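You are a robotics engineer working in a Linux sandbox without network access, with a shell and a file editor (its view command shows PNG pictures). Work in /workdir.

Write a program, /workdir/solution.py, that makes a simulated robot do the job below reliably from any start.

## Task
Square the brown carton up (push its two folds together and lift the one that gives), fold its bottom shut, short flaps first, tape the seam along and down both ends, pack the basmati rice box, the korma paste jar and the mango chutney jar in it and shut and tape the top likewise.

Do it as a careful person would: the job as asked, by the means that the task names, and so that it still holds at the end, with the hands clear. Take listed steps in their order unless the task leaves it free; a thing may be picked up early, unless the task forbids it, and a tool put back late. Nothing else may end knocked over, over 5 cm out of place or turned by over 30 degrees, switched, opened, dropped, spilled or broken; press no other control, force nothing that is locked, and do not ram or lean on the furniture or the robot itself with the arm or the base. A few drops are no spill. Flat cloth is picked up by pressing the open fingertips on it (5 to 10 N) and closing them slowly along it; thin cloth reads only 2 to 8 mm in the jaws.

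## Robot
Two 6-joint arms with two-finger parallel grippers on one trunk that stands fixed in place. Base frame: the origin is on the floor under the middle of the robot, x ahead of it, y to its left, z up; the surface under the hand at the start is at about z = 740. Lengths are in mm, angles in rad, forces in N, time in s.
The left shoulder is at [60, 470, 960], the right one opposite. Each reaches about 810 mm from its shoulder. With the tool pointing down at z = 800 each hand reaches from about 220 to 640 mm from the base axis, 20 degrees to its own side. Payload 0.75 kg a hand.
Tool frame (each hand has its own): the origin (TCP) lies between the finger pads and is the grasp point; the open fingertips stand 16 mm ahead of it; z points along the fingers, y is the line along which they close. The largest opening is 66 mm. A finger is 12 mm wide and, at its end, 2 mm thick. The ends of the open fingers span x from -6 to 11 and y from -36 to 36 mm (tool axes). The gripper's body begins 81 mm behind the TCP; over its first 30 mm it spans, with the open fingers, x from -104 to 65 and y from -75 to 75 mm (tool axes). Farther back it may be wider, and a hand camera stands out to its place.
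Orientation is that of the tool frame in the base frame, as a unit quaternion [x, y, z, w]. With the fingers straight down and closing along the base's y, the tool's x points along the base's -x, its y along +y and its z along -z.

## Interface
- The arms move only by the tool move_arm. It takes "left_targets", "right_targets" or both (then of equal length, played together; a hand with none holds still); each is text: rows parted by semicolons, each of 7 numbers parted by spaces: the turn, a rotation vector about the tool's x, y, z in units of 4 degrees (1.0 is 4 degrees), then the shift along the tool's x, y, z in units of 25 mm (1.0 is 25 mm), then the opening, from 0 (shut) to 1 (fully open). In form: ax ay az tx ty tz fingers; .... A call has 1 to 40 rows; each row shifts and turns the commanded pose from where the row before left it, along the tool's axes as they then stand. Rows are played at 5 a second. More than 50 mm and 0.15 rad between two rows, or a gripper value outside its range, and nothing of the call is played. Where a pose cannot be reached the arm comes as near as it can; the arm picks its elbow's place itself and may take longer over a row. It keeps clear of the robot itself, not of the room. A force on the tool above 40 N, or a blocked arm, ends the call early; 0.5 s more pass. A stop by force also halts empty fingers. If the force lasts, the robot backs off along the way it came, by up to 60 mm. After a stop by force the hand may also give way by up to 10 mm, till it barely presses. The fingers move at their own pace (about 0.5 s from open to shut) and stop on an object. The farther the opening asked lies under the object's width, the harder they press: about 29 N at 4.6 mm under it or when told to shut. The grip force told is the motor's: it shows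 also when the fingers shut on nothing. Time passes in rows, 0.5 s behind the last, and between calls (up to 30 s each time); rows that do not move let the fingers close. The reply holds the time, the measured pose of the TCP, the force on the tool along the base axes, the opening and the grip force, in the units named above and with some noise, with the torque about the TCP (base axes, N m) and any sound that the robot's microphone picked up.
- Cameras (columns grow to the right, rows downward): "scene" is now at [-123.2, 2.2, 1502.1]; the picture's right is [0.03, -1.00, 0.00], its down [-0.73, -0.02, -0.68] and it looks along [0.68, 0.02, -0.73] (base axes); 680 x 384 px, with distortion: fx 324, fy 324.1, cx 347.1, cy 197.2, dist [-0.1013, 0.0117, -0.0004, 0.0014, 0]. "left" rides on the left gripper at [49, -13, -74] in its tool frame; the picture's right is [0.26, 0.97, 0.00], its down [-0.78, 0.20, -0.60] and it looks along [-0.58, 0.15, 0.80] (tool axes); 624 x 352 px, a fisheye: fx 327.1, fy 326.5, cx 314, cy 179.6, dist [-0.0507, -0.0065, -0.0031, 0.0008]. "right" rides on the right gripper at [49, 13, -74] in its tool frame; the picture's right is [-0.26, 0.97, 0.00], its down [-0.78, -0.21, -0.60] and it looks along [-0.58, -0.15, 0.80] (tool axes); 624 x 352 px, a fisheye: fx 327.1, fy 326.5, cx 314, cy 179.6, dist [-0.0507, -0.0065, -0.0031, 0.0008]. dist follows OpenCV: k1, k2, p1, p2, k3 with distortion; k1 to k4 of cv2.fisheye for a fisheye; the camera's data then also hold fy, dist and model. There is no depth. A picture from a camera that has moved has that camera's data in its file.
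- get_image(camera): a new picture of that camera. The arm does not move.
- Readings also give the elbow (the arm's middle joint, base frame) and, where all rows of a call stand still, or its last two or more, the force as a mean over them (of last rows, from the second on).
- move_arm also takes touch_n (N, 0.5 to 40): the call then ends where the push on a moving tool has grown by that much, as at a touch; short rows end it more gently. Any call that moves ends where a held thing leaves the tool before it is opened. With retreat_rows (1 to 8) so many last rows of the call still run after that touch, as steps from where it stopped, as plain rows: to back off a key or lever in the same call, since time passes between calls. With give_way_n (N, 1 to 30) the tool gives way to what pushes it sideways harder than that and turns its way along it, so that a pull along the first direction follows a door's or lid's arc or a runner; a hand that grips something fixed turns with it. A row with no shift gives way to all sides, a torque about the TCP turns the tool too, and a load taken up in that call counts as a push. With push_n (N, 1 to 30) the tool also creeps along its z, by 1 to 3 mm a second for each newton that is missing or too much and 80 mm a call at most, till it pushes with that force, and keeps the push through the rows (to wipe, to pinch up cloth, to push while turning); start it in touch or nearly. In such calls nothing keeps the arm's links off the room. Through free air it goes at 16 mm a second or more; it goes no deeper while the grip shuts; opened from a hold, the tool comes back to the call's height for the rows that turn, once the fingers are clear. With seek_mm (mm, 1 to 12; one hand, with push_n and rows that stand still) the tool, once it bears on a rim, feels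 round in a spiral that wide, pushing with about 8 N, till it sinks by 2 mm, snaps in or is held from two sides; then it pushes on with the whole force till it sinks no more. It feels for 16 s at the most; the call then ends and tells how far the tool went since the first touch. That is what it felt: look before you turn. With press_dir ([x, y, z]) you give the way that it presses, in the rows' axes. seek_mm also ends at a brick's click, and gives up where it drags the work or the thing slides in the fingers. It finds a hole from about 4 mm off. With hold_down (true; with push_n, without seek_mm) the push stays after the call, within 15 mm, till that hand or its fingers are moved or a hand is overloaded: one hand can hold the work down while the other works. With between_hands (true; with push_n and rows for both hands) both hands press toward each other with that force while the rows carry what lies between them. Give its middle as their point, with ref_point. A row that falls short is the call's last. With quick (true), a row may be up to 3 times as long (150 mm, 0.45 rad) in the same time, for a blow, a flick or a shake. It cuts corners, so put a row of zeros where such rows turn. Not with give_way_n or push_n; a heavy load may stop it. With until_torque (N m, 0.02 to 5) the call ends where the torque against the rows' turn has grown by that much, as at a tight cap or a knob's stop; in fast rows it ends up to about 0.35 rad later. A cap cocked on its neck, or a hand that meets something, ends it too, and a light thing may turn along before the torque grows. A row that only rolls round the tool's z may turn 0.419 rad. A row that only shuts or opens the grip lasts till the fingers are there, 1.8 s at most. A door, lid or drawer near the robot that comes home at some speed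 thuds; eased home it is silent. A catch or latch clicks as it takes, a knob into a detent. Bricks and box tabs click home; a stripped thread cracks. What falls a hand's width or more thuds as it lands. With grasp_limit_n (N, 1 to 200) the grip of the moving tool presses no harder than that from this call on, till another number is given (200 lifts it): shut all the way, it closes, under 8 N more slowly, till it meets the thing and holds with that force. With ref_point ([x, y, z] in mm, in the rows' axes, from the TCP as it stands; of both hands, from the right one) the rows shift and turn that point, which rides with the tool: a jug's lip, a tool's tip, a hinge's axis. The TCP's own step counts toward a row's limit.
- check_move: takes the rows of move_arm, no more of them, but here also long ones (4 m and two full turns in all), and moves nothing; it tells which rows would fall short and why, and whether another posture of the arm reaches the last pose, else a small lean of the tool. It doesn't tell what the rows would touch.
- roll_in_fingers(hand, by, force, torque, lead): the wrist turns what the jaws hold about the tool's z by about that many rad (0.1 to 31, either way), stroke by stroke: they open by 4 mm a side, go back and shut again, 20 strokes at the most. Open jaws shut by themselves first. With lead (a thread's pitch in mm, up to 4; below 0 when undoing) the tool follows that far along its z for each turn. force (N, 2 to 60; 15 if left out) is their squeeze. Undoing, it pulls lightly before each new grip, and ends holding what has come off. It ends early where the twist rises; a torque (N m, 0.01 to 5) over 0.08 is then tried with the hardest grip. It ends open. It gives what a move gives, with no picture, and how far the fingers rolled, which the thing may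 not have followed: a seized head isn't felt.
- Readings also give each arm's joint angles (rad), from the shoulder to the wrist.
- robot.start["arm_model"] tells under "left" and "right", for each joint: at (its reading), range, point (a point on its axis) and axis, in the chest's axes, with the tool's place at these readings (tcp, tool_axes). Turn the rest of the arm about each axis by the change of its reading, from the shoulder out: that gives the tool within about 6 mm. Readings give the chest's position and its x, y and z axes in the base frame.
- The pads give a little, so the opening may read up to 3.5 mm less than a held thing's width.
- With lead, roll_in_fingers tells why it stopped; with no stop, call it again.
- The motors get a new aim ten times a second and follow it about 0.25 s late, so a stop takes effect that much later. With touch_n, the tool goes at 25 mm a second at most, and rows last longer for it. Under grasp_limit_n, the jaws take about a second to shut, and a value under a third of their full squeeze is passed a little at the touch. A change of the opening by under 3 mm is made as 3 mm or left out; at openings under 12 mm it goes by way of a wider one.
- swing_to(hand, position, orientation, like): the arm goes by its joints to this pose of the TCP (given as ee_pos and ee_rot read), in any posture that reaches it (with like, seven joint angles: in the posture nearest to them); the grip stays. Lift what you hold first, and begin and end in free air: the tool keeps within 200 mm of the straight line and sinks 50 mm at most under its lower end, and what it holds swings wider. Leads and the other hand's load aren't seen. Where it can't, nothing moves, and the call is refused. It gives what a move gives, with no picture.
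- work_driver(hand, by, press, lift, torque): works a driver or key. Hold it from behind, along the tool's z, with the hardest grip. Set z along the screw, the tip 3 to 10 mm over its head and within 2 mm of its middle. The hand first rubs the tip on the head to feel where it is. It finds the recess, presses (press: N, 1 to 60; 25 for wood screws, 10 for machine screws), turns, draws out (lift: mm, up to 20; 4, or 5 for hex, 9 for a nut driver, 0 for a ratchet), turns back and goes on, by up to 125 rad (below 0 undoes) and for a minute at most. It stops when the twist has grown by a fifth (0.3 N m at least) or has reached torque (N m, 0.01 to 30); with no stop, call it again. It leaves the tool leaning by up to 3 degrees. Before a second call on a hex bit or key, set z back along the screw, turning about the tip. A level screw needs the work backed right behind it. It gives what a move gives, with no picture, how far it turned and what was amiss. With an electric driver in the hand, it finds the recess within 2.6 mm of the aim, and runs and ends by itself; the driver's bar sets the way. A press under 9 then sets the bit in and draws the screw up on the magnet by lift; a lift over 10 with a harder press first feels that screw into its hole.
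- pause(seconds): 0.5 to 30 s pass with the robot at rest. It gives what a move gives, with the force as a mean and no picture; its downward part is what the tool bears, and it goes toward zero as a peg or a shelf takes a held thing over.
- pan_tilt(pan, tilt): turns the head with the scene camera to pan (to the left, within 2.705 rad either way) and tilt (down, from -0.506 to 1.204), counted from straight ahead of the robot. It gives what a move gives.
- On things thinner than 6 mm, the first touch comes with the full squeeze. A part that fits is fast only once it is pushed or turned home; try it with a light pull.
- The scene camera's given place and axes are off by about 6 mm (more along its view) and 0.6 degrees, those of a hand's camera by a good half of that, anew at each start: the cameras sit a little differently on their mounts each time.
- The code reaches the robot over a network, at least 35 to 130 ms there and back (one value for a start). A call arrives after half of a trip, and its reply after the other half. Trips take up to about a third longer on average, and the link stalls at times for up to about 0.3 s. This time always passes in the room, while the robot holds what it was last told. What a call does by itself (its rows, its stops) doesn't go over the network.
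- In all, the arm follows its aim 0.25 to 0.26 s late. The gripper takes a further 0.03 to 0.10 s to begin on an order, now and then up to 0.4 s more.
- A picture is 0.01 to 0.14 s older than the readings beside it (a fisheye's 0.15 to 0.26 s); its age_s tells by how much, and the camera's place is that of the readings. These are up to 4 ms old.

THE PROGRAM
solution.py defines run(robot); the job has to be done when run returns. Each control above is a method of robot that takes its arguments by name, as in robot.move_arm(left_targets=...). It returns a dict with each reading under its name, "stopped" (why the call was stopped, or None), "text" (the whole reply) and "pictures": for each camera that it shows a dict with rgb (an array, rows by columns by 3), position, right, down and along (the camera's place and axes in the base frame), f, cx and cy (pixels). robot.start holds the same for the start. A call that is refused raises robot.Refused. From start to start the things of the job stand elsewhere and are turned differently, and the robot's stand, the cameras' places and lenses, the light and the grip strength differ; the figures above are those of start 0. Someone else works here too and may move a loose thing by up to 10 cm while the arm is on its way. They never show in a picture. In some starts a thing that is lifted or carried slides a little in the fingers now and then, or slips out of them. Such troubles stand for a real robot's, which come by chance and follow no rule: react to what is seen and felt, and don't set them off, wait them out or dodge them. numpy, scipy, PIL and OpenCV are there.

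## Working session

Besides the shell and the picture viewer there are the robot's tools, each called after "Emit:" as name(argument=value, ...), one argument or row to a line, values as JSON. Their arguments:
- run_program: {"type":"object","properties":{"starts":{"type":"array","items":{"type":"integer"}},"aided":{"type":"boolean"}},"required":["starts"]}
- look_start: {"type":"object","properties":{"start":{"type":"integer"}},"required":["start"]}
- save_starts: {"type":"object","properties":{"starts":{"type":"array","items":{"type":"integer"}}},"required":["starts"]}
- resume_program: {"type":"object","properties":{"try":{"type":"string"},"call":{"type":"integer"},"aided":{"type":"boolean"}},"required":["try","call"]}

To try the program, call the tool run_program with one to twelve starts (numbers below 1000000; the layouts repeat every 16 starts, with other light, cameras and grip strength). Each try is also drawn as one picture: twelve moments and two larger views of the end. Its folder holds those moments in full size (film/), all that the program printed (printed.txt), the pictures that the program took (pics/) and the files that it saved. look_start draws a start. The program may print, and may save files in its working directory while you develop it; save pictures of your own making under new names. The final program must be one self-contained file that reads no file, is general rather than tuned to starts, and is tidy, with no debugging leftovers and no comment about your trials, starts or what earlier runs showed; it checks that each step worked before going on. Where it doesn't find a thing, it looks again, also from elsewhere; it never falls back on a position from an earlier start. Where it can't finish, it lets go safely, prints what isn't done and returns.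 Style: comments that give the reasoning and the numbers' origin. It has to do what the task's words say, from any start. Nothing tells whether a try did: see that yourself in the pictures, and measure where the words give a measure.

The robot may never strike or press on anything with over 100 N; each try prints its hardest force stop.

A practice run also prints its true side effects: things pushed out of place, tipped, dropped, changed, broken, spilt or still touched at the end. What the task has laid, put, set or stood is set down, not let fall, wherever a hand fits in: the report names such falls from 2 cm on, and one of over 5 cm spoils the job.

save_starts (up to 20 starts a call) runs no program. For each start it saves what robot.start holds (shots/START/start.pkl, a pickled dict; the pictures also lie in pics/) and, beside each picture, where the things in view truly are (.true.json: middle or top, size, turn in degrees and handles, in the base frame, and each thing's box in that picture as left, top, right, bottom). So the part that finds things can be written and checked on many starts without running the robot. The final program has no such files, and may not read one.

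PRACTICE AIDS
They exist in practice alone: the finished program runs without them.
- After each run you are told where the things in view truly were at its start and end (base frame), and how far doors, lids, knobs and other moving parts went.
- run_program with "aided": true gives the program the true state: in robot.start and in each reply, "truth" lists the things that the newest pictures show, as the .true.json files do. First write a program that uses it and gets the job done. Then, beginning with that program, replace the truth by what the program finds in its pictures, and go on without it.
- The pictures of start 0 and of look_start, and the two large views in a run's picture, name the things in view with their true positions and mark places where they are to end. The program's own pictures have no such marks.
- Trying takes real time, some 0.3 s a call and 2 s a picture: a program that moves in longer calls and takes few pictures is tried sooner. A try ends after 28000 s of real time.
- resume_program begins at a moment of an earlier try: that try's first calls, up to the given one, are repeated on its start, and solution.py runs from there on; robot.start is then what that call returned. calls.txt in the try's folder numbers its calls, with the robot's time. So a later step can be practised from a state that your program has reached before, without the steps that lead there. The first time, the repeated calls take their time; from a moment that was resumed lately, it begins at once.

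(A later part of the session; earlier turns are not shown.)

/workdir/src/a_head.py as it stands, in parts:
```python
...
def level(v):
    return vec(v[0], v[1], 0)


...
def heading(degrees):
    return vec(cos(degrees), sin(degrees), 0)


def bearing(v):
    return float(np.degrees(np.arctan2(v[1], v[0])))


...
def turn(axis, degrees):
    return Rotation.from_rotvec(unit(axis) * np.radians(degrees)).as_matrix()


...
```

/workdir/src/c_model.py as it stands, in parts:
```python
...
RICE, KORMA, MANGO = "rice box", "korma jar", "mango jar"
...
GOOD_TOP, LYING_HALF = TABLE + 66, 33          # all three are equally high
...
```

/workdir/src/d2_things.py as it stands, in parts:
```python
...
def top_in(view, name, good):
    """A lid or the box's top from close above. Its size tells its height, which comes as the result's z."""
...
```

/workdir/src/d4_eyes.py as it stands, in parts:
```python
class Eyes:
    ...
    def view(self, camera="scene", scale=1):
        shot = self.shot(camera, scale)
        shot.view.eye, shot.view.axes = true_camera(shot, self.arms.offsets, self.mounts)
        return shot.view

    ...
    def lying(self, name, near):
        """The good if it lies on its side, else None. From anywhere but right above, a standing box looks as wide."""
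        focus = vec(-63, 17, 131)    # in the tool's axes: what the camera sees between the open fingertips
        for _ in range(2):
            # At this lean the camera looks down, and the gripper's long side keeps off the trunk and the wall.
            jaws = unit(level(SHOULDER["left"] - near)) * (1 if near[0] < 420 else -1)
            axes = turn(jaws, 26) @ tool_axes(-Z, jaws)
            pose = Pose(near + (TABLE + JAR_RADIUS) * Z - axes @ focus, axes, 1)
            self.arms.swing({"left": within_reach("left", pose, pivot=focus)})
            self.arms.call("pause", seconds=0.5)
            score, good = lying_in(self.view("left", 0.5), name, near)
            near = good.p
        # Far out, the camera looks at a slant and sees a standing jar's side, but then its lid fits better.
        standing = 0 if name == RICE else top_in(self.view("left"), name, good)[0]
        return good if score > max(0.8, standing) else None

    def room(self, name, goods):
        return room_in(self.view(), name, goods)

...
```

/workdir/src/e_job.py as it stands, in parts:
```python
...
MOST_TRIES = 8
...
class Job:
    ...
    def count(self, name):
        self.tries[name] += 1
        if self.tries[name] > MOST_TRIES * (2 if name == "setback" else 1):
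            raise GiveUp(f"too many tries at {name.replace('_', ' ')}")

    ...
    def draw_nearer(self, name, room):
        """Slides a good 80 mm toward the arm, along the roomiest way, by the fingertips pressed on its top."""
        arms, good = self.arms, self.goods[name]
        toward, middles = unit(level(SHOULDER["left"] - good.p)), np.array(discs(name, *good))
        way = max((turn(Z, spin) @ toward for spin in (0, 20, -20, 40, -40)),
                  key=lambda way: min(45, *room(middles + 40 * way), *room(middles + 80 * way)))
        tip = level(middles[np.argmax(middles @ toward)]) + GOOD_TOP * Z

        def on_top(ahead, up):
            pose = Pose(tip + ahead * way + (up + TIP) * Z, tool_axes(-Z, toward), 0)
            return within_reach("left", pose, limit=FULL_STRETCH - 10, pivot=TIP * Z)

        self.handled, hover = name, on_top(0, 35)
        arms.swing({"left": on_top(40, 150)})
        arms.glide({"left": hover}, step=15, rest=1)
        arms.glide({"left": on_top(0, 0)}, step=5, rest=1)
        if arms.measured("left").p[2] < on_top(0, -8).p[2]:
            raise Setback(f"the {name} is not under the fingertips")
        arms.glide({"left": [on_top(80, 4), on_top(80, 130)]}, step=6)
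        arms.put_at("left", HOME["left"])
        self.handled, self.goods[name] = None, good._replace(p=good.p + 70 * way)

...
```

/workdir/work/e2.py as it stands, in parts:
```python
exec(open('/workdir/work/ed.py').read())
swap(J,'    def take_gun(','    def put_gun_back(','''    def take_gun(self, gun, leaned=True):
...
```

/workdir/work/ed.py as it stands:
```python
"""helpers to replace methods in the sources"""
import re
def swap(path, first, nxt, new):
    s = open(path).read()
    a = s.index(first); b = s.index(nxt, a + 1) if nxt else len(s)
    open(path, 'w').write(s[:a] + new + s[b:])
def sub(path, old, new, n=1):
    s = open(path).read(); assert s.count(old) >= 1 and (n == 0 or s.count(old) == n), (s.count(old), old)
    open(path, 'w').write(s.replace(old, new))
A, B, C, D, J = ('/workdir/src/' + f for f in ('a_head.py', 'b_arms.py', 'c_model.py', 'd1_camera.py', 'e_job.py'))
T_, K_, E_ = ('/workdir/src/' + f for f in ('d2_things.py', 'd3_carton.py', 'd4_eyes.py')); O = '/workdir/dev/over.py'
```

```bash
cd /workdir && cat src/a_head.py src/b_arms.py && cat runs/186_start247/printed.txt && cat work/mid.py work/ends.py work/un.py
```

```text
"""Squares the brown carton, shuts and tapes its bottom, packs it, and shuts and tapes its top.

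Lengths are in mm and angles in degrees, in the robot's base frame.
"""
from collections import Counter, namedtuple
from contextlib import suppress
from itertools import product

import cv2
import numpy as np
from scipy import ndimage, spatial
from scipy.spatial.transform import Rotation

X, Y, Z = np.eye(3)
HANDS = ("left", "right")
SIDE = {"left": 1, "right": -1}
TABLE = 740.0


class Setback(Exception):
    """A step did not go as planned; the job lets go, looks again and goes on from what it sees."""


class Slip(Setback):
    """Something that the jaws held has left them."""


class GiveUp(Exception):
    """The job cannot be carried on."""


# ------------------------------------------------------------------------------------------------
# Geometry
# ------------------------------------------------------------------------------------------------

def vec(*numbers):
    return np.array(numbers, float)


def norm(v):
    return float(np.linalg.norm(v))


def unit(v):
    return np.asarray(v, float) / np.linalg.norm(v)


def level(v):
    return vec(v[0], v[1], 0)


def sin(degrees):
    return np.sin(np.radians(degrees))


def cos(degrees):
    return np.cos(np.radians(degrees))


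def heading(degrees):
    return vec(cos(degrees), sin(degrees), 0)


def bearing(v):
    return float(np.degrees(np.arctan2(v[1], v[0])))


def wrap(degrees, period=360):
    return (degrees + period / 2) % period - period / 2


def turn(axis, degrees):
    return Rotation.from_rotvec(unit(axis) * np.radians(degrees)).as_matrix()


def angle_between(first, second):
    return float(np.degrees(Rotation.from_matrix(first.T @ second).magnitude()))


def tool_axes(fingers, jaws):
    """The tool's axes with its fingers along one direction, closing as nearly as may be along another."""
    z = unit(fingers)
    y = unit(jaws - z * (jaws @ z))
    return np.column_stack([np.cross(y, z), y, z])


class Frame:
    """A place on the table. w points along the bearing psi and u a quarter turn to the left of it.

    For the carton, u runs along its long walls toward the left hand's end, w away from the robot.
    """

    def __init__(self, centre, psi):
        self.c, self.psi = level(centre), float(psi)
        self.w, self.u = heading(psi), heading(psi + 90)

    def at(self, u, w, z):
        return self.c + u * self.u + w * self.w + z * Z

    def local(self, point):
        d = point - self.c
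        return vec(d @ self.u, d @ self.w, d[2])

    def near(self, other, mm, degrees):
        return norm(self.c - other.c) <= mm and abs(wrap(self.psi - other.psi)) <= degrees


# ------------------------------------------------------------------------------------------------
# The arms
# ------------------------------------------------------------------------------------------------

# Sizes from robot.start["arm_model"]. The upper arm is cranked by 60 mm over its 300 mm.
SHOULDER = {h: vec(60, 470 * SIDE[h], 960) for h in HANDS}
UPPER_ARM, FOREARM, WRIST_TO_TCP = 305.9, 300.0, 199.7
CRANK = np.degrees(np.arctan2(60, 300))
JOINT_LOW = vec(-172, -102, 4, -172, -103, -173)
JOINT_HIGH = vec(172, 69.5, 176, 172, 124, 173)
# From shoulder to wrist. A straighter arm magnifies its joints' friction till the robot stops it for force.
STRETCH, FULL_STRETCH = 575, 597
TIP = 16             # the fingertips stand this far ahead of the TCP
OPENING = 66
FULL_GRIP = 200      # as a limit on the squeeze, this many N mean none
DOWN = tool_axes(-Z, Y)


class Pose(namedtuple("Pose", "p axes grip", defaults=[None])):
    """The TCP's place, the tool's axes and the opening (0 to 1; None leaves it as it is)."""

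    def shifted(self, step):
        return self._replace(p=self.p + step)

    def turned(self, axis, degrees, pivot=np.zeros(3)):
        """Turned about a point that is given in the tool's axes."""
        axes = turn(axis, degrees) @ self.axes
        return Pose(self.p + (self.axes - axes) @ pivot, axes, self.grip)

    def gripping(self, grip):
        return self._replace(grip=grip)


# Straight ahead of each shoulder the arms hide nothing of the work from the head's camera.
HOME = {h: Pose(vec(300, 470 * SIDE[h], 1060), DOWN) for h in HANDS}


def stretch(hand, pose):
    return norm(pose.p - WRIST_TO_TCP * pose.axes[:, 2] - SHOULDER[hand])


def joints_for(hand, pose, limit=FULL_STRETCH):
    """Waist, shoulder, elbow, roll, pitch and twist for a pose, with the elbow up; None if too far."""
    d = pose.p - WRIST_TO_TCP * pose.axes[:, 2] - SHOULDER[hand]
    length = norm(d)
    if length > limit:
        return None
    ahead = unit(level(d))
    side = np.cross(Z, ahead)
    rise = np.arctan2(d[2], d @ ahead) + np.arccos(
        min(1, (UPPER_ARM ** 2 + length ** 2 - FOREARM ** 2) / (2 * UPPER_ARM * length)))
    fore = unit(d - UPPER_ARM * (ahead * np.cos(rise) + Z * np.sin(rise)))
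    shoulder = 90 - np.degrees(rise) - CRANK
    elbow = 90 - np.degrees(np.arctan2(fore[2], fore @ ahead)) - shoulder
    _, y, z = pose.axes.T
    up = np.cross(fore, side)
    roll = np.arctan2(z @ side, -(z @ up))
    hinge = side * np.cos(roll) + up * np.sin(roll)
    pitch = np.arccos(np.clip(fore @ z, -1, 1))
    twist = np.arctan2(np.cross(hinge, y) @ z, hinge @ y)
    return vec(bearing(ahead), shoulder, elbow, *np.degrees([roll, pitch, twist]))


def pose_for(hand, joints):
    waist, shoulder, elbow, roll, pitch, twist = joints
    ahead, side = heading(waist), heading(waist + 90)
    upper = ahead * sin(shoulder + CRANK) + Z * cos(shoulder + CRANK)
    fore = ahead * sin(shoulder + elbow) + Z * cos(shoulder + elbow)
    up = np.cross(fore, side)
    z = fore * cos(pitch) + (side * sin(roll) - up * cos(roll)) * sin(pitch)
    hinge = side * cos(roll) + up * sin(roll)
    y = hinge * cos(twist) + np.cross(z, hinge) * sin(twist)
    return Pose(SHOULDER[hand] + UPPER_ARM * upper + FOREARM * fore + WRIST_TO_TCP * z, tool_axes(z, y))


def bent(hand, pose, angles):
    """The pose that the arm takes when each of its joints turns by a further angle."""
    return pose_for(hand, joints_for(hand, pose, np.inf) + angles).gripping(pose.grip)


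def within_reach(hand, pose, axis=None, limit=STRETCH, pivot=np.zeros(3)):
    """The pose, leaned (about the given axis, else toward the shoulder) till the arm reaches it."""
    if axis is None:
        axis = np.cross(pose.axes[:, 2], SHOULDER[hand] - pose.p)
    for degrees in range(60):
        leaned = min((pose.turned(axis, sign * degrees, pivot) for sign in (1, -1)),
                     key=lambda option: stretch(hand, option))
        if stretch(hand, leaned) <= limit and joints_for(hand, leaned)[1] <= 66:
            return leaned
    raise Setback(f"the {hand} hand cannot reach {pose.p.round()}")


def either_way(hand, pose, twist):
    """The jaws grip alike after half a turn: the way round that leaves the last joint nearer to twist."""
    def miss(option):
        return abs(joints_for(hand, within_reach(hand, option))[5] - twist)
    return min((pose, pose._replace(axes=pose.axes @ turn(Z, 180))), key=miss)


def fingers_at(hand, tip, outward, lean, camera, grip=0):
    """Fingertips at a point, the wrist leaned outward, the hand's camera turned from there by so many degrees."""
    x = turn(Z, camera) @ outward
    axes = turn(np.cross(Z, outward), lean) @ tool_axes(-Z, np.cross(-Z, x))
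    return within_reach(hand, Pose(tip - TIP * axes[:, 2], axes, grip))


def overreach(hand, point, force):
    """How far beyond a point the soft arm must aim to push on it with a force (N).

    The waist gives about 0.75 degrees per N m and shoulder and elbow a third of that; along the
    arm only the wrist gives.
    """
    out = level(point - SHOULDER[hand])
    lever = out @ out / 1000
    ahead = unit(out)
    side = np.cross(Z, ahead)
    return (side * (force @ side) * (0.013 * lever + 0.3) + ahead * (force @ ahead) * 0.3
            + Z * force[2] * (0.0045 * lever + 0.2))


class Arms:
    """Moves the arms by absolute poses. The robot takes steps from its last aim, so that is kept here.

    Each joint truly stands some degrees from its reading. All poses outside this class are true ones.
    """

    def __init__(self, robot):
        self.robot, self.reply = robot, robot.start
        self.offsets = {h: np.zeros(6) for h in HANDS}
        self.aim = {h: self.measured(h).gripping(min(1, self.width(h) / OPENING)) for h in HANDS}

    def call(self, control, **arguments):
        try:
            reply = getattr(self.robot, control)(**arguments)
        except self.robot.Refused as refusal:
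            raise Setback(f"{control} was refused: {refusal}") from None
        if "left_ee_pos" in reply:
            self.reply = reply
        return reply

    def reading(self, hand):
        return Pose(vec(*self.reply[hand + "_ee_pos"]), Rotation.from_quat(self.reply[hand + "_ee_rot"]).as_matrix())

    def measured(self, hand):
        return bent(hand, self.reading(hand), self.offsets[hand])

    def as_read(self, hand, pose):
        return bent(hand, pose, -self.offsets[hand])

    def width(self, hand):
        return self.reply[hand + "_width"]

    def holds(self, hand):
        return self.aim[hand].grip == 0 and self.width(hand) > 1.5

    def force(self, hand):
        return vec(*self.reply[hand + "_contact_force"])

    def heard(self, sound):
        return sound in (self.reply.get("heard") or "")

    def play(self, paths, **options):
        """Plays a pose a row for each hand. A call that ends early is a setback."""
        for hand, path in paths.items():
            joints = [joints_for(hand, pose) for pose in path]
            if any(q is None or (q < JOINT_LOW).any() or (q > JOINT_HIGH).any() for q in joints):
                raise Setback(f"the {hand} arm cannot follow its way to {path[-1].p.round()}")
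        for first in range(0, max(map(len, paths.values())), 40):
            rows = {}
            for hand, path in paths.items():
                lines = []
                for pose in path[first:first + 40]:
                    pose = pose.gripping(self.aim[hand].grip if pose.grip is None else pose.grip)
                    start, end = self.as_read(hand, self.aim[hand]), self.as_read(hand, pose)
                    spin = np.degrees(Rotation.from_matrix(start.axes.T @ end.axes).as_rotvec()) / 4
                    shift = start.axes.T @ (end.p - start.p) / 25
                    lines.append(" ".join(f"{n:.4f}" for n in (*spin, *shift, pose.grip)))
                    self.aim[hand] = pose
                rows[hand + "_targets"] = ";".join(lines)
            reply = self.call("move_arm", **rows, **options)
            if reply["stopped"] or "out of reach" in reply["text"] or "clear of" in reply["text"]:
                for hand in paths:
                    self.aim[hand] = self.measured(hand).gripping(self.aim[hand].grip)
                why = reply["stopped"] or "an arm fell short of its way"
                raise Slip(why) if "left the tool" in why else Setback(why)

    def glide(self, ways, step=30, spin=6, rest=0, **options):
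        """Straight lines through each hand's pose or poses, the hands abreast, at most step mm and spin degrees a row."""
        ways = {h: [way] if isinstance(way, Pose) else way for h, way in ways.items()}
        paths = {h: [self.aim[h]] for h in ways}
        for goals in zip(*ways.values()):
            legs = [(paths[h][-1], goal) for h, goal in zip(ways, goals)]
            count = int(np.ceil(max(max(norm(b.p - a.p) / step, angle_between(a.axes, b.axes) / spin, 1)
                                    for a, b in legs)))
            for hand, (a, b) in zip(ways, legs):
                swing = Rotation.from_matrix(a.axes.T @ b.axes).as_rotvec()
                paths[hand] += [Pose(a.p + (b.p - a.p) * t, a.axes @ Rotation.from_rotvec(swing * t).as_matrix(), b.grip)
                                for t in np.arange(1, count + 1) / count]
        self.play({h: path[1:] + path[-1:] * rest for h, path in paths.items()}, **options)

    def shift(self, steps, **options):
        self.glide({h: self.aim[h].shifted(step) for h, step in steps.items()}, **options)

    def raised(self, hand, height):
        """The hand's aim, straight up to at least this height, leaned if the arm needs that."""
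        return within_reach(hand, self.aim[hand].shifted(Z * max(0, height - self.aim[hand].p[2])))

    def grip(self, openings, force=FULL_GRIP):
        """Four still rows let the fingers get there."""
        self.glide({h: self.aim[h].gripping(opening) for h, opening in openings.items()}, rest=3, grasp_limit_n=force)

    def let_go(self, openings):
        """Takes the sideways strain out of the arms first, or they would spring off and take a light thing along."""
        self.glide({h: [self.aim[h].shifted(level(self.measured(h).p - self.aim[h].p)).gripping(grip)
                        for grip in (self.aim[h].grip, opening)] for h, opening in openings.items()}, rest=3)

    def swing(self, goals, step=42, spin=7.5):
        """Through free air by the joints, which takes a long turn of the tool the way round that the wrist allows."""
        ends = {h: (joints_for(h, self.aim[h]), joints_for(h, goal)) for h, goal in goals.items()}
        if any(q is None for pair in ends.values() for q in pair):
            raise Setback("a pose is out of reach")
        count = 1
        while True:
            paths = {h: [pose_for(h, a + (b - a) * t).gripping(goals[h].grip) for t in np.linspace(0, 1, count + 1)]
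                     for h, (a, b) in ends.items()}
            if all(norm(b.p - a.p) < step and angle_between(a.axes, b.axes) < spin
                   for path in paths.values() for a, b in zip(path, path[1:])):
                return self.play({h: path[1:] for h, path in paths.items()})
            count += 1 + count // 6

    def put_at(self, hand, pose):
        """The robot's own joint move. Its aim is absolute, so it also mends ours after stops and pushes."""
        goal, sign = self.as_read(hand, pose), -SIDE[hand]
        waist, shoulder, elbow, roll, pitch, twist = np.radians(joints_for(hand, goal, np.inf))
        self.call("swing_to", hand=hand, position=goal.p.tolist(),
                  orientation=Rotation.from_matrix(goal.axes).as_quat().tolist(),
                  like=[float(q) for q in (sign * waist, shoulder, 0, elbow, sign * roll, pitch, sign * twist)])
        self.aim[hand] = pose.gripping(self.aim[hand].grip)

    def settle(self, points, weights=(1, 1, 0), within=5):
        """Weight and friction leave the tool off its aim: move the aim by the miss. Friction swallows less than 5 mm."""
        for _ in range(2):
            misses = {h: (point - self.measured(h).p) * weights for h, point in points.items()}
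            misses = {h: miss for h, miss in misses.items() if norm(miss) > within}
            if not misses:
                return
            self.shift(misses, step=8, rest=1)

    def set_down(self, heights, doubt=4):
        """Lowers hands, which should come to bear within doubt mm of those heights, till they stop following their aim."""
        self.shift({h: Z * min(0, z + 9 - self.measured(h).p[2]) for h, z in heights.items()}, step=8, rest=1)
        sinking, friction = list(heights), {h: np.clip(self.force(h)[2], 4, 7) for h in heights}
        for _ in range(11):
            before = {h: self.measured(h).p[2] for h in sinking}
            self.shift({h: -4 * Z for h in sinking}, rest=1)
            borne = {h: self.force(h)[2] - friction[h] for h in sinking}
            # Well above the table, a hand that stands still is more likely held by its joints' friction.
            sinking = [h for h in sinking if (borne[h] < 14 if before[h] > heights[h] + doubt
                                              else borne[h] < 5 and before[h] - self.measured(h).p[2] > 1.5)]
            if not sinking:
                return
        raise Setback(f"the {sinking[0]} hand does not come down where the table should be")

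    @staticmethod
    def aside(hand, pose, height):
        """A pose over the work and nearer to the hand's shoulder, where the tool can turn clear of the other hand."""
        p = pose.p + 110 * unit(level(SHOULDER[hand] - pose.p))
        return within_reach(hand, pose._replace(p=vec(p[0], p[1], max(p[2], height))))

    def come(self, goals, height):
        """From home to poses over the work, whose highest part the fingertips clear at the given height."""
        self.swing({h: self.aside(h, goal, height) for h, goal in goals.items()})
        self.glide({h: [within_reach(h, goal.shifted(Z * max(0, height - goal.p[2]))), goal]
                    for h, goal in goals.items()}, step=25, rest=1)

    def leave(self, hands, height):
        """Straight up to the given height, aside and home."""
        ways = {}
        for hand in hands:
            over = self.raised(hand, height)
            ways[hand] = [over, self.aside(hand, over, height)]
        self.glide(ways, step=20)
        for hand in hands:
            self.put_at(hand, HOME[hand])

make_room: the rice box is not under the hand
make_room: the rice box is not under the fingertips
make_room: the rice box is not under the fingertips
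make_room: the rice box is not under the fingertips
Stopped: too many tries at make room. Not done: tape the bottom, pack the rice box, pack the korma jar, pack the mango jar, tape the top.
# mid.py run : the carton with its bottom taped, and packed
import sys,glob,cv2,json,numpy as np
ims=[]
for d in sorted(glob.glob(f'/workdir/runs/{sys.argv[1]}_*'),key=lambda d:int(d.split('start')[1])):
    key=lambda f:int(f.split('/')[-1].split('_')[0])
    F=sorted(glob.glob(d+'/pics/*_scene.png'),key=key); C=[cv2.imread(f)[140:300,270:440] for f in F]
    H=[cv2.cvtColor(c,cv2.COLOR_BGR2HSV) for c in C]
    dark=np.array([(h[:125,:,2]<55).mean() for h in H])
    blue=np.array([((c[60:140,30:130,0].astype(int)-c[60:140,30:130,2])>8).sum() for c in C])
    sat=np.array([((h[30:150,20:150,1]>185)&(h[30:150,20:150,2]>140)&(h[30:150,20:150,0]<18)).sum() for h in H])
    n=len(F)
    P=[i for i in range(n//2,n-8) if blue[i]>25 and dark[i]<.06]
    first=P[0]
    # the packed moment: the last look with the hands away before flaps are folded in
    p=[i for i in P if blue[i]>.6*np.median(blue[P])][-1] if len(sys.argv)<3 else P[-1]
    b=max(range(n//3,first),key=lambda i:sat[i]*(dark[i]<.05))
    a=np.hstack([C[b],C[p]]).copy(); cv2.putText(a,f"{d.split('start')[1]} {key(F[b])} {key(F[p])}",(2,12),0,.45,(255,0,0),1); ims.append(a)
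while len(ims)%4: ims.append(ims[0]*0)
cv2.imwrite('/workdir/work/a.png',np.vstack([np.hstack(ims[i:i+4]) for i in range(0,len(ims),4)]))
# ends.py run : last scene picture of the carton and the right hand's look behind it
import sys,glob,cv2,json,numpy as np
ims=[]
for d in sorted(glob.glob(f'/workdir/runs/{sys.argv[1]}_*'),key=lambda d:int(d.split('start')[1])):
    key=lambda f:int(f.split('/')[-1].split('_')[0])
    s=cv2.imread(sorted(glob.glob(d+'/pics/*_scene.png'),key=key)[-1])[160:300,280:430]
    R=[f for f in sorted(glob.glob(d+'/pics/*_right.png'),key=key) if (lambda j:j['position'][0]>480 and j['position'][1]>-300 and j['along'][0]<0)(json.load(open(f[:-4]+'.json')))]
    r=cv2.resize(cv2.imread(R[-1]),None,fx=.4,fy=.4,interpolation=cv2.INTER_AREA)[:140,40:210] if R else np.zeros((140,170,3),np.uint8)
    a=np.hstack([s,r]).copy(); cv2.putText(a,d.split('start')[1],(2,12),0,.45,(255,255,0),1); ims.append(a)
while len(ims)%4: ims.append(ims[0]*0)
cv2.imwrite('/workdir/work/a.png',np.vstack([np.hstack(ims[i:i+4]) for i in range(0,len(ims),4)]))
# unaided run's pictures as calibrated views
exec(open('/workdir/work/lib.py').read())
import json
from PIL import Image
MOUNT={}
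for c in HANDS:
    p,_,r,_=pickle.load(open(sorted(glob.glob(f'/workdir/runs/185_start196/p/*{c[0]}.pkl'))[0],'rb')); v=View(p); R=Rotation.from_quat(r[c+'_ee_rot']).as_matrix()
    MOUNT[c]=R.T@(v.eye-r[c+'_ee_pos']),R.T@v.axes
def ushot(d,n,scale=1):
    f=glob.glob(f'{d}/pics/{n:03d}_*.png')[0]; c=f.split('_')[-1][:-4]; p=json.load(open(f[:-4]+'.json')); p['rgb']=np.array(Image.open(f).convert('RGB')); v=View(p,scale)
    if c=='scene': return Shot(c,v,None)
    R=v.axes@MOUNT[c][1].T; return Shot(c,v,Pose(v.eye-R@MOUNT[c][0],R))
def ucal(d):
    f='/workdir/work/cal_'+os.path.basename(d)+'.pkl'
    if not os.path.exists(f):
        c=located(Edges(ushot(d,4).view),Carton(LYING,Frame((420,-150),0),2,(0,)*8),170,44)[1]
        pickle.dump(calibration([ushot(d,5)]+[ushot(d,9+5*i+k) for i in range(8) for k in (0,1)],surface_with(c.frame)),open(f,'wb'))
    return pickle.load(open(f,'rb'))
def uview(d,n,scale=1):
    s=ushot(d,n,scale); s.view.eye,s.view.axes=true_camera(s,*ucal(d)); return s.view
```

```bash
cd /workdir && cat > work/e247.py <<'EOF'
exec(open('/workdir/work/ed.py').read())
sub(E_, '''        # Far out, the camera looks at a slant and sees a standing jar's side, but then its lid fits better.
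        standing = 0 if name == RICE else top_in(self.view("left"), name, good)[0]
        return good if score > max(0.8, standing) else None
''', '''        # Far out, the camera looks at a slant and sees a standing good's side, but then its top fits better.
        # It also sees two faces of a lying box, whose outline then fits less well.
        standing = top_in(self.view("left"), name, good)[0]
        return good if score > (np.clip(standing, 0.65, 0.8) if name == RICE else max(0.8, standing)) else None
''')
sub(J, '''        way = max((turn(Z, spin) @ toward for spin in (0, 20, -20, 40, -40)),
                  key=lambda way: min(45, *room(middles + 40 * way), *room(middles + 80 * way)))
        tip = level(middles[np.argmax(middles @ toward)]) + GOOD_TOP * Z
''', '''        # The box is higher than wide: drawn more than 40 degrees off its length, it would tip rather than slide.
        bearings = (good.yaw, good.yaw + 180) if name == RICE else (bearing(toward),)
        ways = [heading(middle + spin) for middle in bearings for spin in range(-40, 41, 20)]
        way = max((way for way in ways if way @ toward > 0.6),
                  key=lambda way: min(45, *room(middles + 40 * way), *room(middles + 80 * way)) + way @ toward)
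        tip = level(middles[np.argmax(middles @ way)]) + GOOD_TOP * Z
''')
sub(J, '''        if self.tries[name] > MOST_TRIES * (2 if name == "setback" else 1):
''', '''        if self.tries[name] > MOST_TRIES * (2 if name in ("setback", "make_room", "pack") else 1):
''')
EOF
python3 work/e247.py && ls -t work/*.py | head -5 && cat src/c_model.py && cat dev/over.py | head -120
```

```text
work/e247.py
work/t1.py
work/un.py
work/x_tip.py
work/tipstat.py

# ------------------------------------------------------------------------------------------------
# The things of the job, as measured
# ------------------------------------------------------------------------------------------------

HALF_LONG, HALF_SHORT, CARD = 110, 75, 3.5     # half the carton's inside, and the card's thickness
HALF_WALL, FLAP = 51, 76
SHORT_DROP = 4                                 # the short flaps hinge one card's thickness under the long ones
LYING, BOTTOM_UP, ON_SIDE, UPRIGHT = "lying", "bottom up", "on its side", "upright"
# Height of the upper long flaps' hinges: on its open top flaps, and on its shut bottom.
HINGE = {BOTTOM_UP: TABLE + 177, UPRIGHT: TABLE + 105}
SHUT = {BOTTOM_UP: (90,) * 4 + (0,) * 4, UPRIGHT: (90,) * 8}


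class Carton(namedtuple("Carton", "stance frame shear flaps")):
    """Shear is the angle at the left fold: 2 when flat, 90 when square.

    Flaps are the bottom's left, right, front and back, then the top's: 0 in line with the wall,
    90 shut. The frame is at the middle of the lowest wall when lying, else at the carton's middle.
    """


Good = namedtuple("Good", "p yaw")
RICE, KORMA, MANGO = "rice box", "korma jar", "mango jar"
GOODS = (RICE, KORMA, MANGO)
RICE_HALF, JAR_RADIUS, LID_RADIUS = (52.5, 23), 27, 22
GOOD_TOP, LYING_HALF = TABLE + 66, 33          # all three are equally high


def discs(name, middle, yaw):
    """Middles of the jar-sized discs that cover a thing: the rice box counts as three in a row."""
    return [middle + along * heading(yaw) for along in ((-32, 0, 32) if name == RICE else (0,))]


class Gun(Frame):
    """The tape gun on its side, w running from the handle toward the roller. Flipped, with its side plate up, it is mirrored."""

    def __init__(self, centre, psi, flipped=False):
        super().__init__(centre, psi)
        self.flipped, self.u = flipped, -self.u if flipped else self.u


HANDLE_U, HANDLE_W, HANDLE_HALF, HANDLE_TOP = -17, (-156, -30), 11, TABLE + 44
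HANDLE_END, NOSE = -130, 152                   # w of the hindmost grip and of the roller's front
ROLL = (10, 38)                                # (u, w) of the roll's axle
# The right hand holds the handle with its fingers leaned toward the roller, which is then here in the tool's axes.
GUN_LEAN = 45
ROLLER, ROLLER_AXLE, ROLLER_RADIUS = turn(Y, -GUN_LEAN) @ vec(186, 35, 12), turn(Y, -GUN_LEAN) @ Z, 13
SAG = 4                                        # the gun's nose droops by this angle, so it is gripped as much the other way
LEANED = turn(Z, 180) @ DOWN @ turn(Y, GUN_LEAN + SAG)
TWIST = 7                                      # pressed on a wall, the gun twists in the jaws by this angle
TAPE_DOWN = 52                                 # the roller's way down each end; the tape reaches some 15 mm farther

# ---------------- development overlay ----------------
import os, pickle, sys, traceback, time
np.set_printoptions(precision=1, suppress=True, linewidth=220)
TRUTH = {}; FRESH = set(); N = [0]
def _short(n): return n.replace('brown carton ', '')
_call = Arms.call
def call(self, control, **k):
    N[0] += 1
    try: r = _call(self, control, **k)
    except Setback:
        N[0] -= 1; raise
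    if control in ('get_image', 'move_arm') and r.get('truth'): FRESH.clear()
    for t in r.get('truth', []):
        TRUTH[_short(t['name'])] = t
        if control in ('get_image', 'move_arm'): FRESH.add(_short(t['name']))
    for l in r['text'].split('\n'):
        if not l.startswith(('time', 'left_', 'right_', 'chest', 'head pan', 'taken', 'stops so far', 'left joints allow', 'right joints allow', 'heard: rip')) or 'snap' in l or 'thud' in l: print(f'    >>[{N[0]}]', l[:250])
    if control == 'get_image':
        c = k['camera']; os.makedirs('p', exist_ok=True); p = r['pictures'][c]
        pickle.dump((p, r.get('truth'), {a: v for a, v in self.reply.items() if a not in ('pictures', 'truth')}, dict(NOTE)), open(f'p/{N[0]:03d}{c[0]}.pkl', 'wb'))
    elif VERBOSE[0] and control in ('move_arm', 'swing_to'):
        hs = [h for h in HANDS if h + '_targets' in k or k.get('hand') == h]
        print(f'  [{N[0]}]', *[f'{h[0]} {self.measured(h).p.round().astype(int)} e{(self.measured(h).p - self.aim[h].p).round().astype(int)} F{self.force(h).round().astype(int)} w{self.width(h)} |' for h in hs], (gun_brief(self, r) if JOB[0].gun_rest else brief()) if control == 'move_arm' else '')
        if VERBOSE[0] > 1:
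            if VERBOSE[0] == 2 and 'tape' in LOUD and not (JOB[0].gun_rest and self.measured('right').p[1] > -300): return r
            NOTE.clear(); NOTE['what'] = 'film'; self.call('get_image', camera='scene')
            if JOB[0].gun_rest: print('        ', gun_brief(self, r))
            for c in ('right', 'left')[:VERBOSE[0] - 2]: self.call('get_image', camera=c)
    return r
Arms.call = call
VERBOSE = [0]; NOTE = {}
WALLS = ('left', 'right', 'front', 'back')
def angles(all=False):
    return ' '.join(''.join(w[0] for w in k.split()) + f"={TRUTH[k]['now']:.0f}" for k in sorted(FRESH) if 'now' in TRUTH[k] and 1.5 < abs(TRUTH[k]['now']) and (k == "left wall" or not 88 < TRUTH[k]["now"] < 92) and k not in ('back wall', 'right wall'))
def gun_brief(a, r):
    j = JOB[0]; f = j.carton.frame; top = vec(0, 0, HINGE.get(j.carton.stance, 0) + 2); m = a.measured('right')
    return f'est {(j.roller_at(f) - top).round().astype(int)}' + (f' true {(f.local(true_roller(TRUTH, m.axes)) - top).round().astype(int)}' if 'red tape gun' in FRESH else '') + ' RIP' * r['text'].replace('grip', '').count('rip')
def brief():
    try: c = true_carton(TRUTH, FRESH, JOB[0].carton)
    except Exception: c = None
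    return (f"({c.frame.c[0]:.0f},{c.frame.c[1]:.0f}) {wrap(c.frame.psi):.0f} t{NOTE['tilt']:.0f} " if c else '') + angles()
def true_carton(T, fresh, guess=None):
    sh = next((f(T[k]['now']) for k, f in (('left wall', lambda a: a), ('right wall', lambda a: a), ('back wall', lambda a: 180 - a)) if k in fresh and 'now' in T[k]), T['left wall']['now'] if 'left wall' in T else guess.shear if guess else 90)
    d = vec(-sin(sh), -cos(sh), 0)
    mid = {'front': -76.75 * d, 'back': 76.75 * d, 'left': 111.75 * Y, 'right': -111.75 * Y}
    if sh < 60:
        o = -75 * d; n = vec(-cos(sh), sin(sh), 0); e = 3.5 * X
        mid = {'front': o, 'back': -o - e, 'left': 110 * Y - e, 'right': -110 * Y}
    A, B = [], []
    for s in WALLS:
        k = 'brown carton' if s == 'front' else s + ' wall'
        if k in fresh: A.append(mid[s]); B.append(T[k]['centre'])
        for end, z in (('bottom', -1), ('top', 1)):
            k = f'{s} {end} flap'
            if k in fresh: A.append(mid[s] + z * Z * (51 if s in ('front', 'back') else 47)); B.append(T[k]['pivot'])
    if 'brown carton' in fresh and 'inside' in fresh:
        C = vec(*T['brown carton']['centre']); y = heading(T['brown carton']['yaw']); y = y * np.sign(y @ (guess.frame.u if guess else Y))
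        A += [mid['front'] + vec(-76.5, 0, -45), mid['front'] + 100 * Y]; B += [T['inside']['top'], C + 100 * y]
    if len(A) < 3: return None
    A, B = np.array(A), np.array(B, float); R = Rotation.align_vectors(B - B.mean(0), A - A.mean(0))[0].as_matrix(); c = B.mean(0) - R @ A.mean(0)
    st = max(((LYING, -R[2, 0]), (ON_SIDE, R[2, 0]), (UPRIGHT, R[2, 2]), (BOTTOM_UP, -R[2, 2]), ('end', abs(R[2, 1]))), key=lambda x: x[1])
    if st[0] == LYING: c = c + R @ mid['front']
    flaps = tuple(T[k]['now'] if k in T else (guess.flaps[i] if guess else 0) for i, k in enumerate(f'{s} {e} flap' for e in ('bottom', 'top') for s in WALLS))
    out = Carton(st[0], Frame(c, bearing(R[:, 1]) - 90), sh, flaps); NOTE['tilt'] = np.degrees(np.arccos(min(1, st[1]))); NOTE['z'] = c[2]
    return out
def tell(c): return f'{c.stance} {c.frame.c[:2]} psi {wrap(c.frame.psi):.1f} sh {c.shear:.0f} flaps {np.round(c.flaps).astype(int)}'
TNAME = {RICE: 'basmati rice box', KORMA: 'korma paste jar', MANGO: 'mango chutney jar'}
def true_gun(T):
    g = T['red tape gun']; return Frame(g['centre'], g['yaw'])
def true_roller(T, axes):
    g = T['red tape gun']; C = vec(*g['centre']); e = unit(C - g['handles'][0]); up = -(axes @ turn(Y, -GUN_LEAN))[:, 2]
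    gz = unit(up - e * (e @ up)); gx = turn(gz, -10.36) @ e
    return C + 138 * gx - 55 * np.cross(gz, gx)
def after(cls, name, report, what=None):
    old = getattr(cls, name)
    def new(s, *a, **k):
        NOTE.clear(); NOTE.update(what=what or name, args=plain(a)); t = time.process_time()
        r = old(s, *a, **k)
        try: print(f'   [{N[0]}] {name} {time.process_time() - t:.1f}s:', report(r, *a, **k))
        except Exception as x: print(f'   [{N[0]}] {name}: (no report: {x!r})')
        return r
    new.__name__ = name; setattr(cls, name, new)
def plain(o):
    if type(o).__name__ in ('Pose', 'Carton', 'Good'): return {'_t': type(o).__name__, 'a': plain(tuple(o))}
    if isinstance(o, Frame): return {'_t': 'Frame', 'a': (o.c, o.psi)}
    if type(o) in (list, tuple): return type(o)(map(plain, o))
    if type(o) is dict: return {k: plain(v) for k, v in o.items()}
    return o
def r_carton(c, guess, *a):
    t = true_carton(TRUTH, FRESH, guess) if TRUTH else None
    if t is None: return tell(c)
    pickle.dump((t.stance, t.frame.c, t.frame.psi, t.shear, t.flaps, NOTE['tilt'], NOTE['z']), open(f'p/{N[0]:03d}.true', 'wb'))
    d = t.frame.local(c.frame.c)[:2]; dpsi = wrap(c.frame.psi - t.frame.psi); bad = norm(d) > 12 or abs(dpsi) > 4 or abs(c.shear - t.shear) > 8 or c.stance != t.stance
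    return f"{tell(c)} | err {d} {dpsi:.1f} true {t.stance if t.stance != c.stance else ''} sh {t.shear:.0f} {np.round(t.flaps).astype(int)} tilt {NOTE['tilt']:.0f}" + (' EYE-OFF' if bad else '')
def r_good(n, g):
    t = TRUTH.get(TNAME[n]); return f'{n[0]} {g.p} {g.yaw:.0f}' + (f" err {(g.p - t['centre'])[:2]} {wrap(g.yaw - t['yaw'], 180) if n == RICE else 0:.0f} z {t['centre'][2]:.0f} tilt {t.get('tilt')}" if t else '')
def r_gun(g, *a):
    t = true_gun(TRUTH) if 'red tape gun' in TRUTH else None
    return f'{g.c[:2]} {g.psi:.0f}' + (f' err {(g.c - t.c)[:2]} {wrap(g.psi - t.psi):.0f}' if t else '')
def r_roller(r, guess, *a):
    m = JOB[0].arms.measured('right'); G = turn(Y, GUN_LEAN); f = JOB[0].carton.frame
    return f'{G @ r} guess {G @ guess} at {f.local(m.p + m.axes @ r)}' + (f' true {f.local(true_roller(TRUTH, m.axes))}' if 'red tape gun' in FRESH else '')
after(Eyes, 'calibrate', lambda r, c: ' '.join(map(str, [*JOB[0].arms.offsets.values(), *JOB[0].eyes.mounts.values()])), 'calib')
after(Eyes, 'carton', r_carton); after(Eyes, 'carton_by_hands', r_carton); after(Eyes, 'carton_under_hand', lambda r, h, c: c.frame.local(r.c)[:2])
after(Eyes, 'goods', lambda r, *a: ' | '.join(r_good(n, g) for n, g in r.items()))
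after(Eyes, 'good_under_hand', lambda r, n, g: r_good(n, r), 'good'); after(Eyes, 'room', lambda *a: '')
after(Eyes, 'gun', r_gun); after(Eyes, 'gun_under_hand', r_gun, 'gun hover'); after(Eyes, 'roller', r_roller); after(Eyes, 'tape_on', lambda r, c: r)
_find = Eyes.find
def find(s, what, hand, detect, least, view=None):
    def told(v):
        r = detect(v); print(f'      {what} score {r[0]:.2f}' + (' LOW' if r[0] < least else '')); return r
    return _find(s, what, hand, told, least, view)
Eyes.find = find
import warnings; warnings.simplefilter("ignore")
JOB = []
def save(job):
    os.makedirs('state', exist_ok=True); a = job.arms
    pickle.dump(plain(dict(job={k: v for k, v in vars(job).items() if k not in ('arms', 'eyes')}, aim=a.aim, cal=(a.offsets, job.eyes.mounts), i=STEP[0], T=TRUTH,
                           reply={k: v for k, v in a.reply.items() if k != 'pictures'})), open(f'state/{N[0]}.pkl', 'wb')); STEP[1] = N[0]
```

```bash
cd /workdir && sed -i 's/^    first=P\[0\]/    if not P: continue\n    first=P[0]/' work/mid.py && python3 work/mid.py 186 && ./bld final && wc solution.py
```

```text
  2332  15589 122367 solution.py
```

View /workdir/work/a.png

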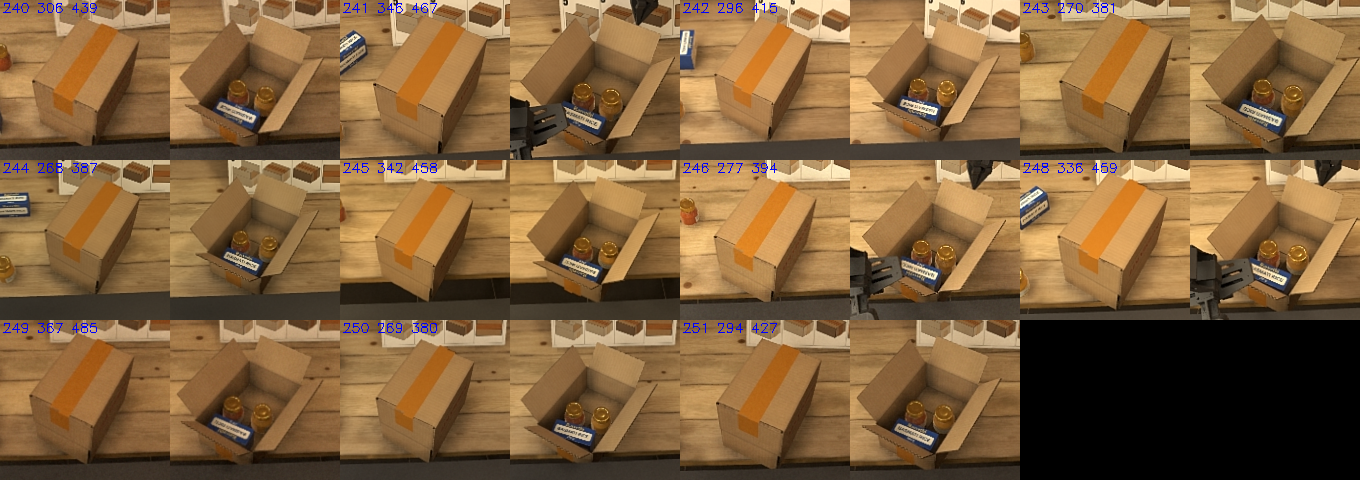

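Emit:
run_program(
  starts=[247],
)

```text
start 247: the program ran to its end; ended at 1145 s after 531 calls; force stops 0; side effects: none; picture: runs/187_start247/film.png
truly, at the start (base frame, mm): brown carton middle [395.0, -205.0, 742.0], turned -90.0 degrees; basmati rice box middle [560.0, 41.0, 773.0], turned 42.0 degrees; brown carton inside top [350.0, -205.0, 818.0], turned -90.0 degrees; korma paste jar middle [353.0, 42.0, 773.0], turned 1.0 degrees; mango chutney jar middle [447.0, 156.0, 773.0], turned -149.0 degrees; lid middle [353.0, 42.0, 802.0], turned 1.0 degrees; lid middle [447.0, 156.0, 802.0], turned -149.0 degrees; brown carton left bottom flap middle [310.0, -170.0, 748.0], turned to 0.0 degrees (shut 90.0, open 0.0); brown carton front bottom flap middle [306.0, -205.0, 742.0], turned to 0.0 degrees (shut 90.0, open 0.0); brown carton left wall middle [395.0, -170.0, 748.0], turned to 2.0 degrees (shut 90.0, open 0.0); gold star middle [395.0, 245.0, 777.0], turned -90.0 degrees; brown carton back bottom flap middle [306.0, -355.0, 751.0], turned to 0.0 degrees (shut 90.0, open 0.0); brown carton back wall middle [395.0, -355.0, 751.0], turned to 178.0 degrees (shut 90.0, open 0.0); brown carton left top flap middle [480.0, -170.0, 748.0], turned to 0.0 degrees (shut 90.0, open 0.0); brown carton front top flap middle [484.0, -205.0, 742.0], turned to 0.0 degrees (shut 90.0, open 0.0); brown carton back top flap middle [484.0, -355.0, 751.0], turned to 0.0 degrees (shut 90.0, open 0.0)
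truly, at the end (base frame, mm): brown carton middle [388.0, 16.0, 792.0], turned -31.0 degrees; wooden bead middle [330.0, 430.0, 752.0], turned 90.0 degrees; wooden bead middle [330.0, 368.0, 752.0], turned 90.0 degrees; wooden bead middle [392.0, 399.0, 752.0], turned 90.0 degrees; wooden bead middle [392.0, 337.0, 752.0], turned 90.0 degrees; red candle middle [482.0, 408.0, 773.0], turned 90.0 degrees; wooden bead middle [330.0, 306.0, 752.0], turned 90.0 degrees; red tape gun middle [406.0, -614.0, 769.0], turned 3.0 degrees; red tree stand middle [435.0, 610.0, 855.0], turned -90.0 degrees; white candle middle [482.0, 363.0, 773.0], turned 90.0 degrees; red candle middle [527.0, 408.0, 773.0], turned 90.0 degrees; white candle middle [482.0, 318.0, 773.0], turned 90.0 degrees; gold star middle [395.0, 245.0, 777.0], turned -90.0 degrees; red candle middle [527.0, 363.0, 773.0], turned 90.0 degrees; red candle middle [482.0, 273.0, 773.0], turned 90.0 degrees; candle holder middle [505.0, 340.0, 748.0], turned -90.0 degrees
truly, parts that move: brown carton left bottom flap turns from 90 (shut) to 0 (open) degrees: 0 at the start, 0 to 151.1 on the way, 89.8 at the end; brown carton front bottom flap turns from 90 (shut) to 0 (open) degrees: 0 at the start, -0.5 to 90.5 on the way, 90 at the end; brown carton left wall turns from 90 (shut) to 0 (open) degrees: 2 at the start, 2 to 135 on the way, 87.5 at the end; brown carton back bottom flap turns from 90 (shut) to 0 (open) degrees: 0 at the start, -2.8 to 90.5 on the way, 90 at the end; brown carton back wall turns from 90 (shut) to 0 (open) degrees: 178 at the start, 45 to 178 on the way, 92.5 at the end; brown carton left top flap turns from 90 (shut) to 0 (open) degrees: 0 at the start, -70.8 to 110.6 on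 the way, 90 at the end; brown carton front top flap turns from 90 (shut) to 0 (open) degrees: 0 at the start, -77.1 to 90.3 on the way, 90.3 at the end; brown carton back top flap turns from 90 (shut) to 0 (open) degrees: 0 at the start, -79.3 to 90.4 on the way, 90.2 at the end
pack: the rice box is not under the hand
```

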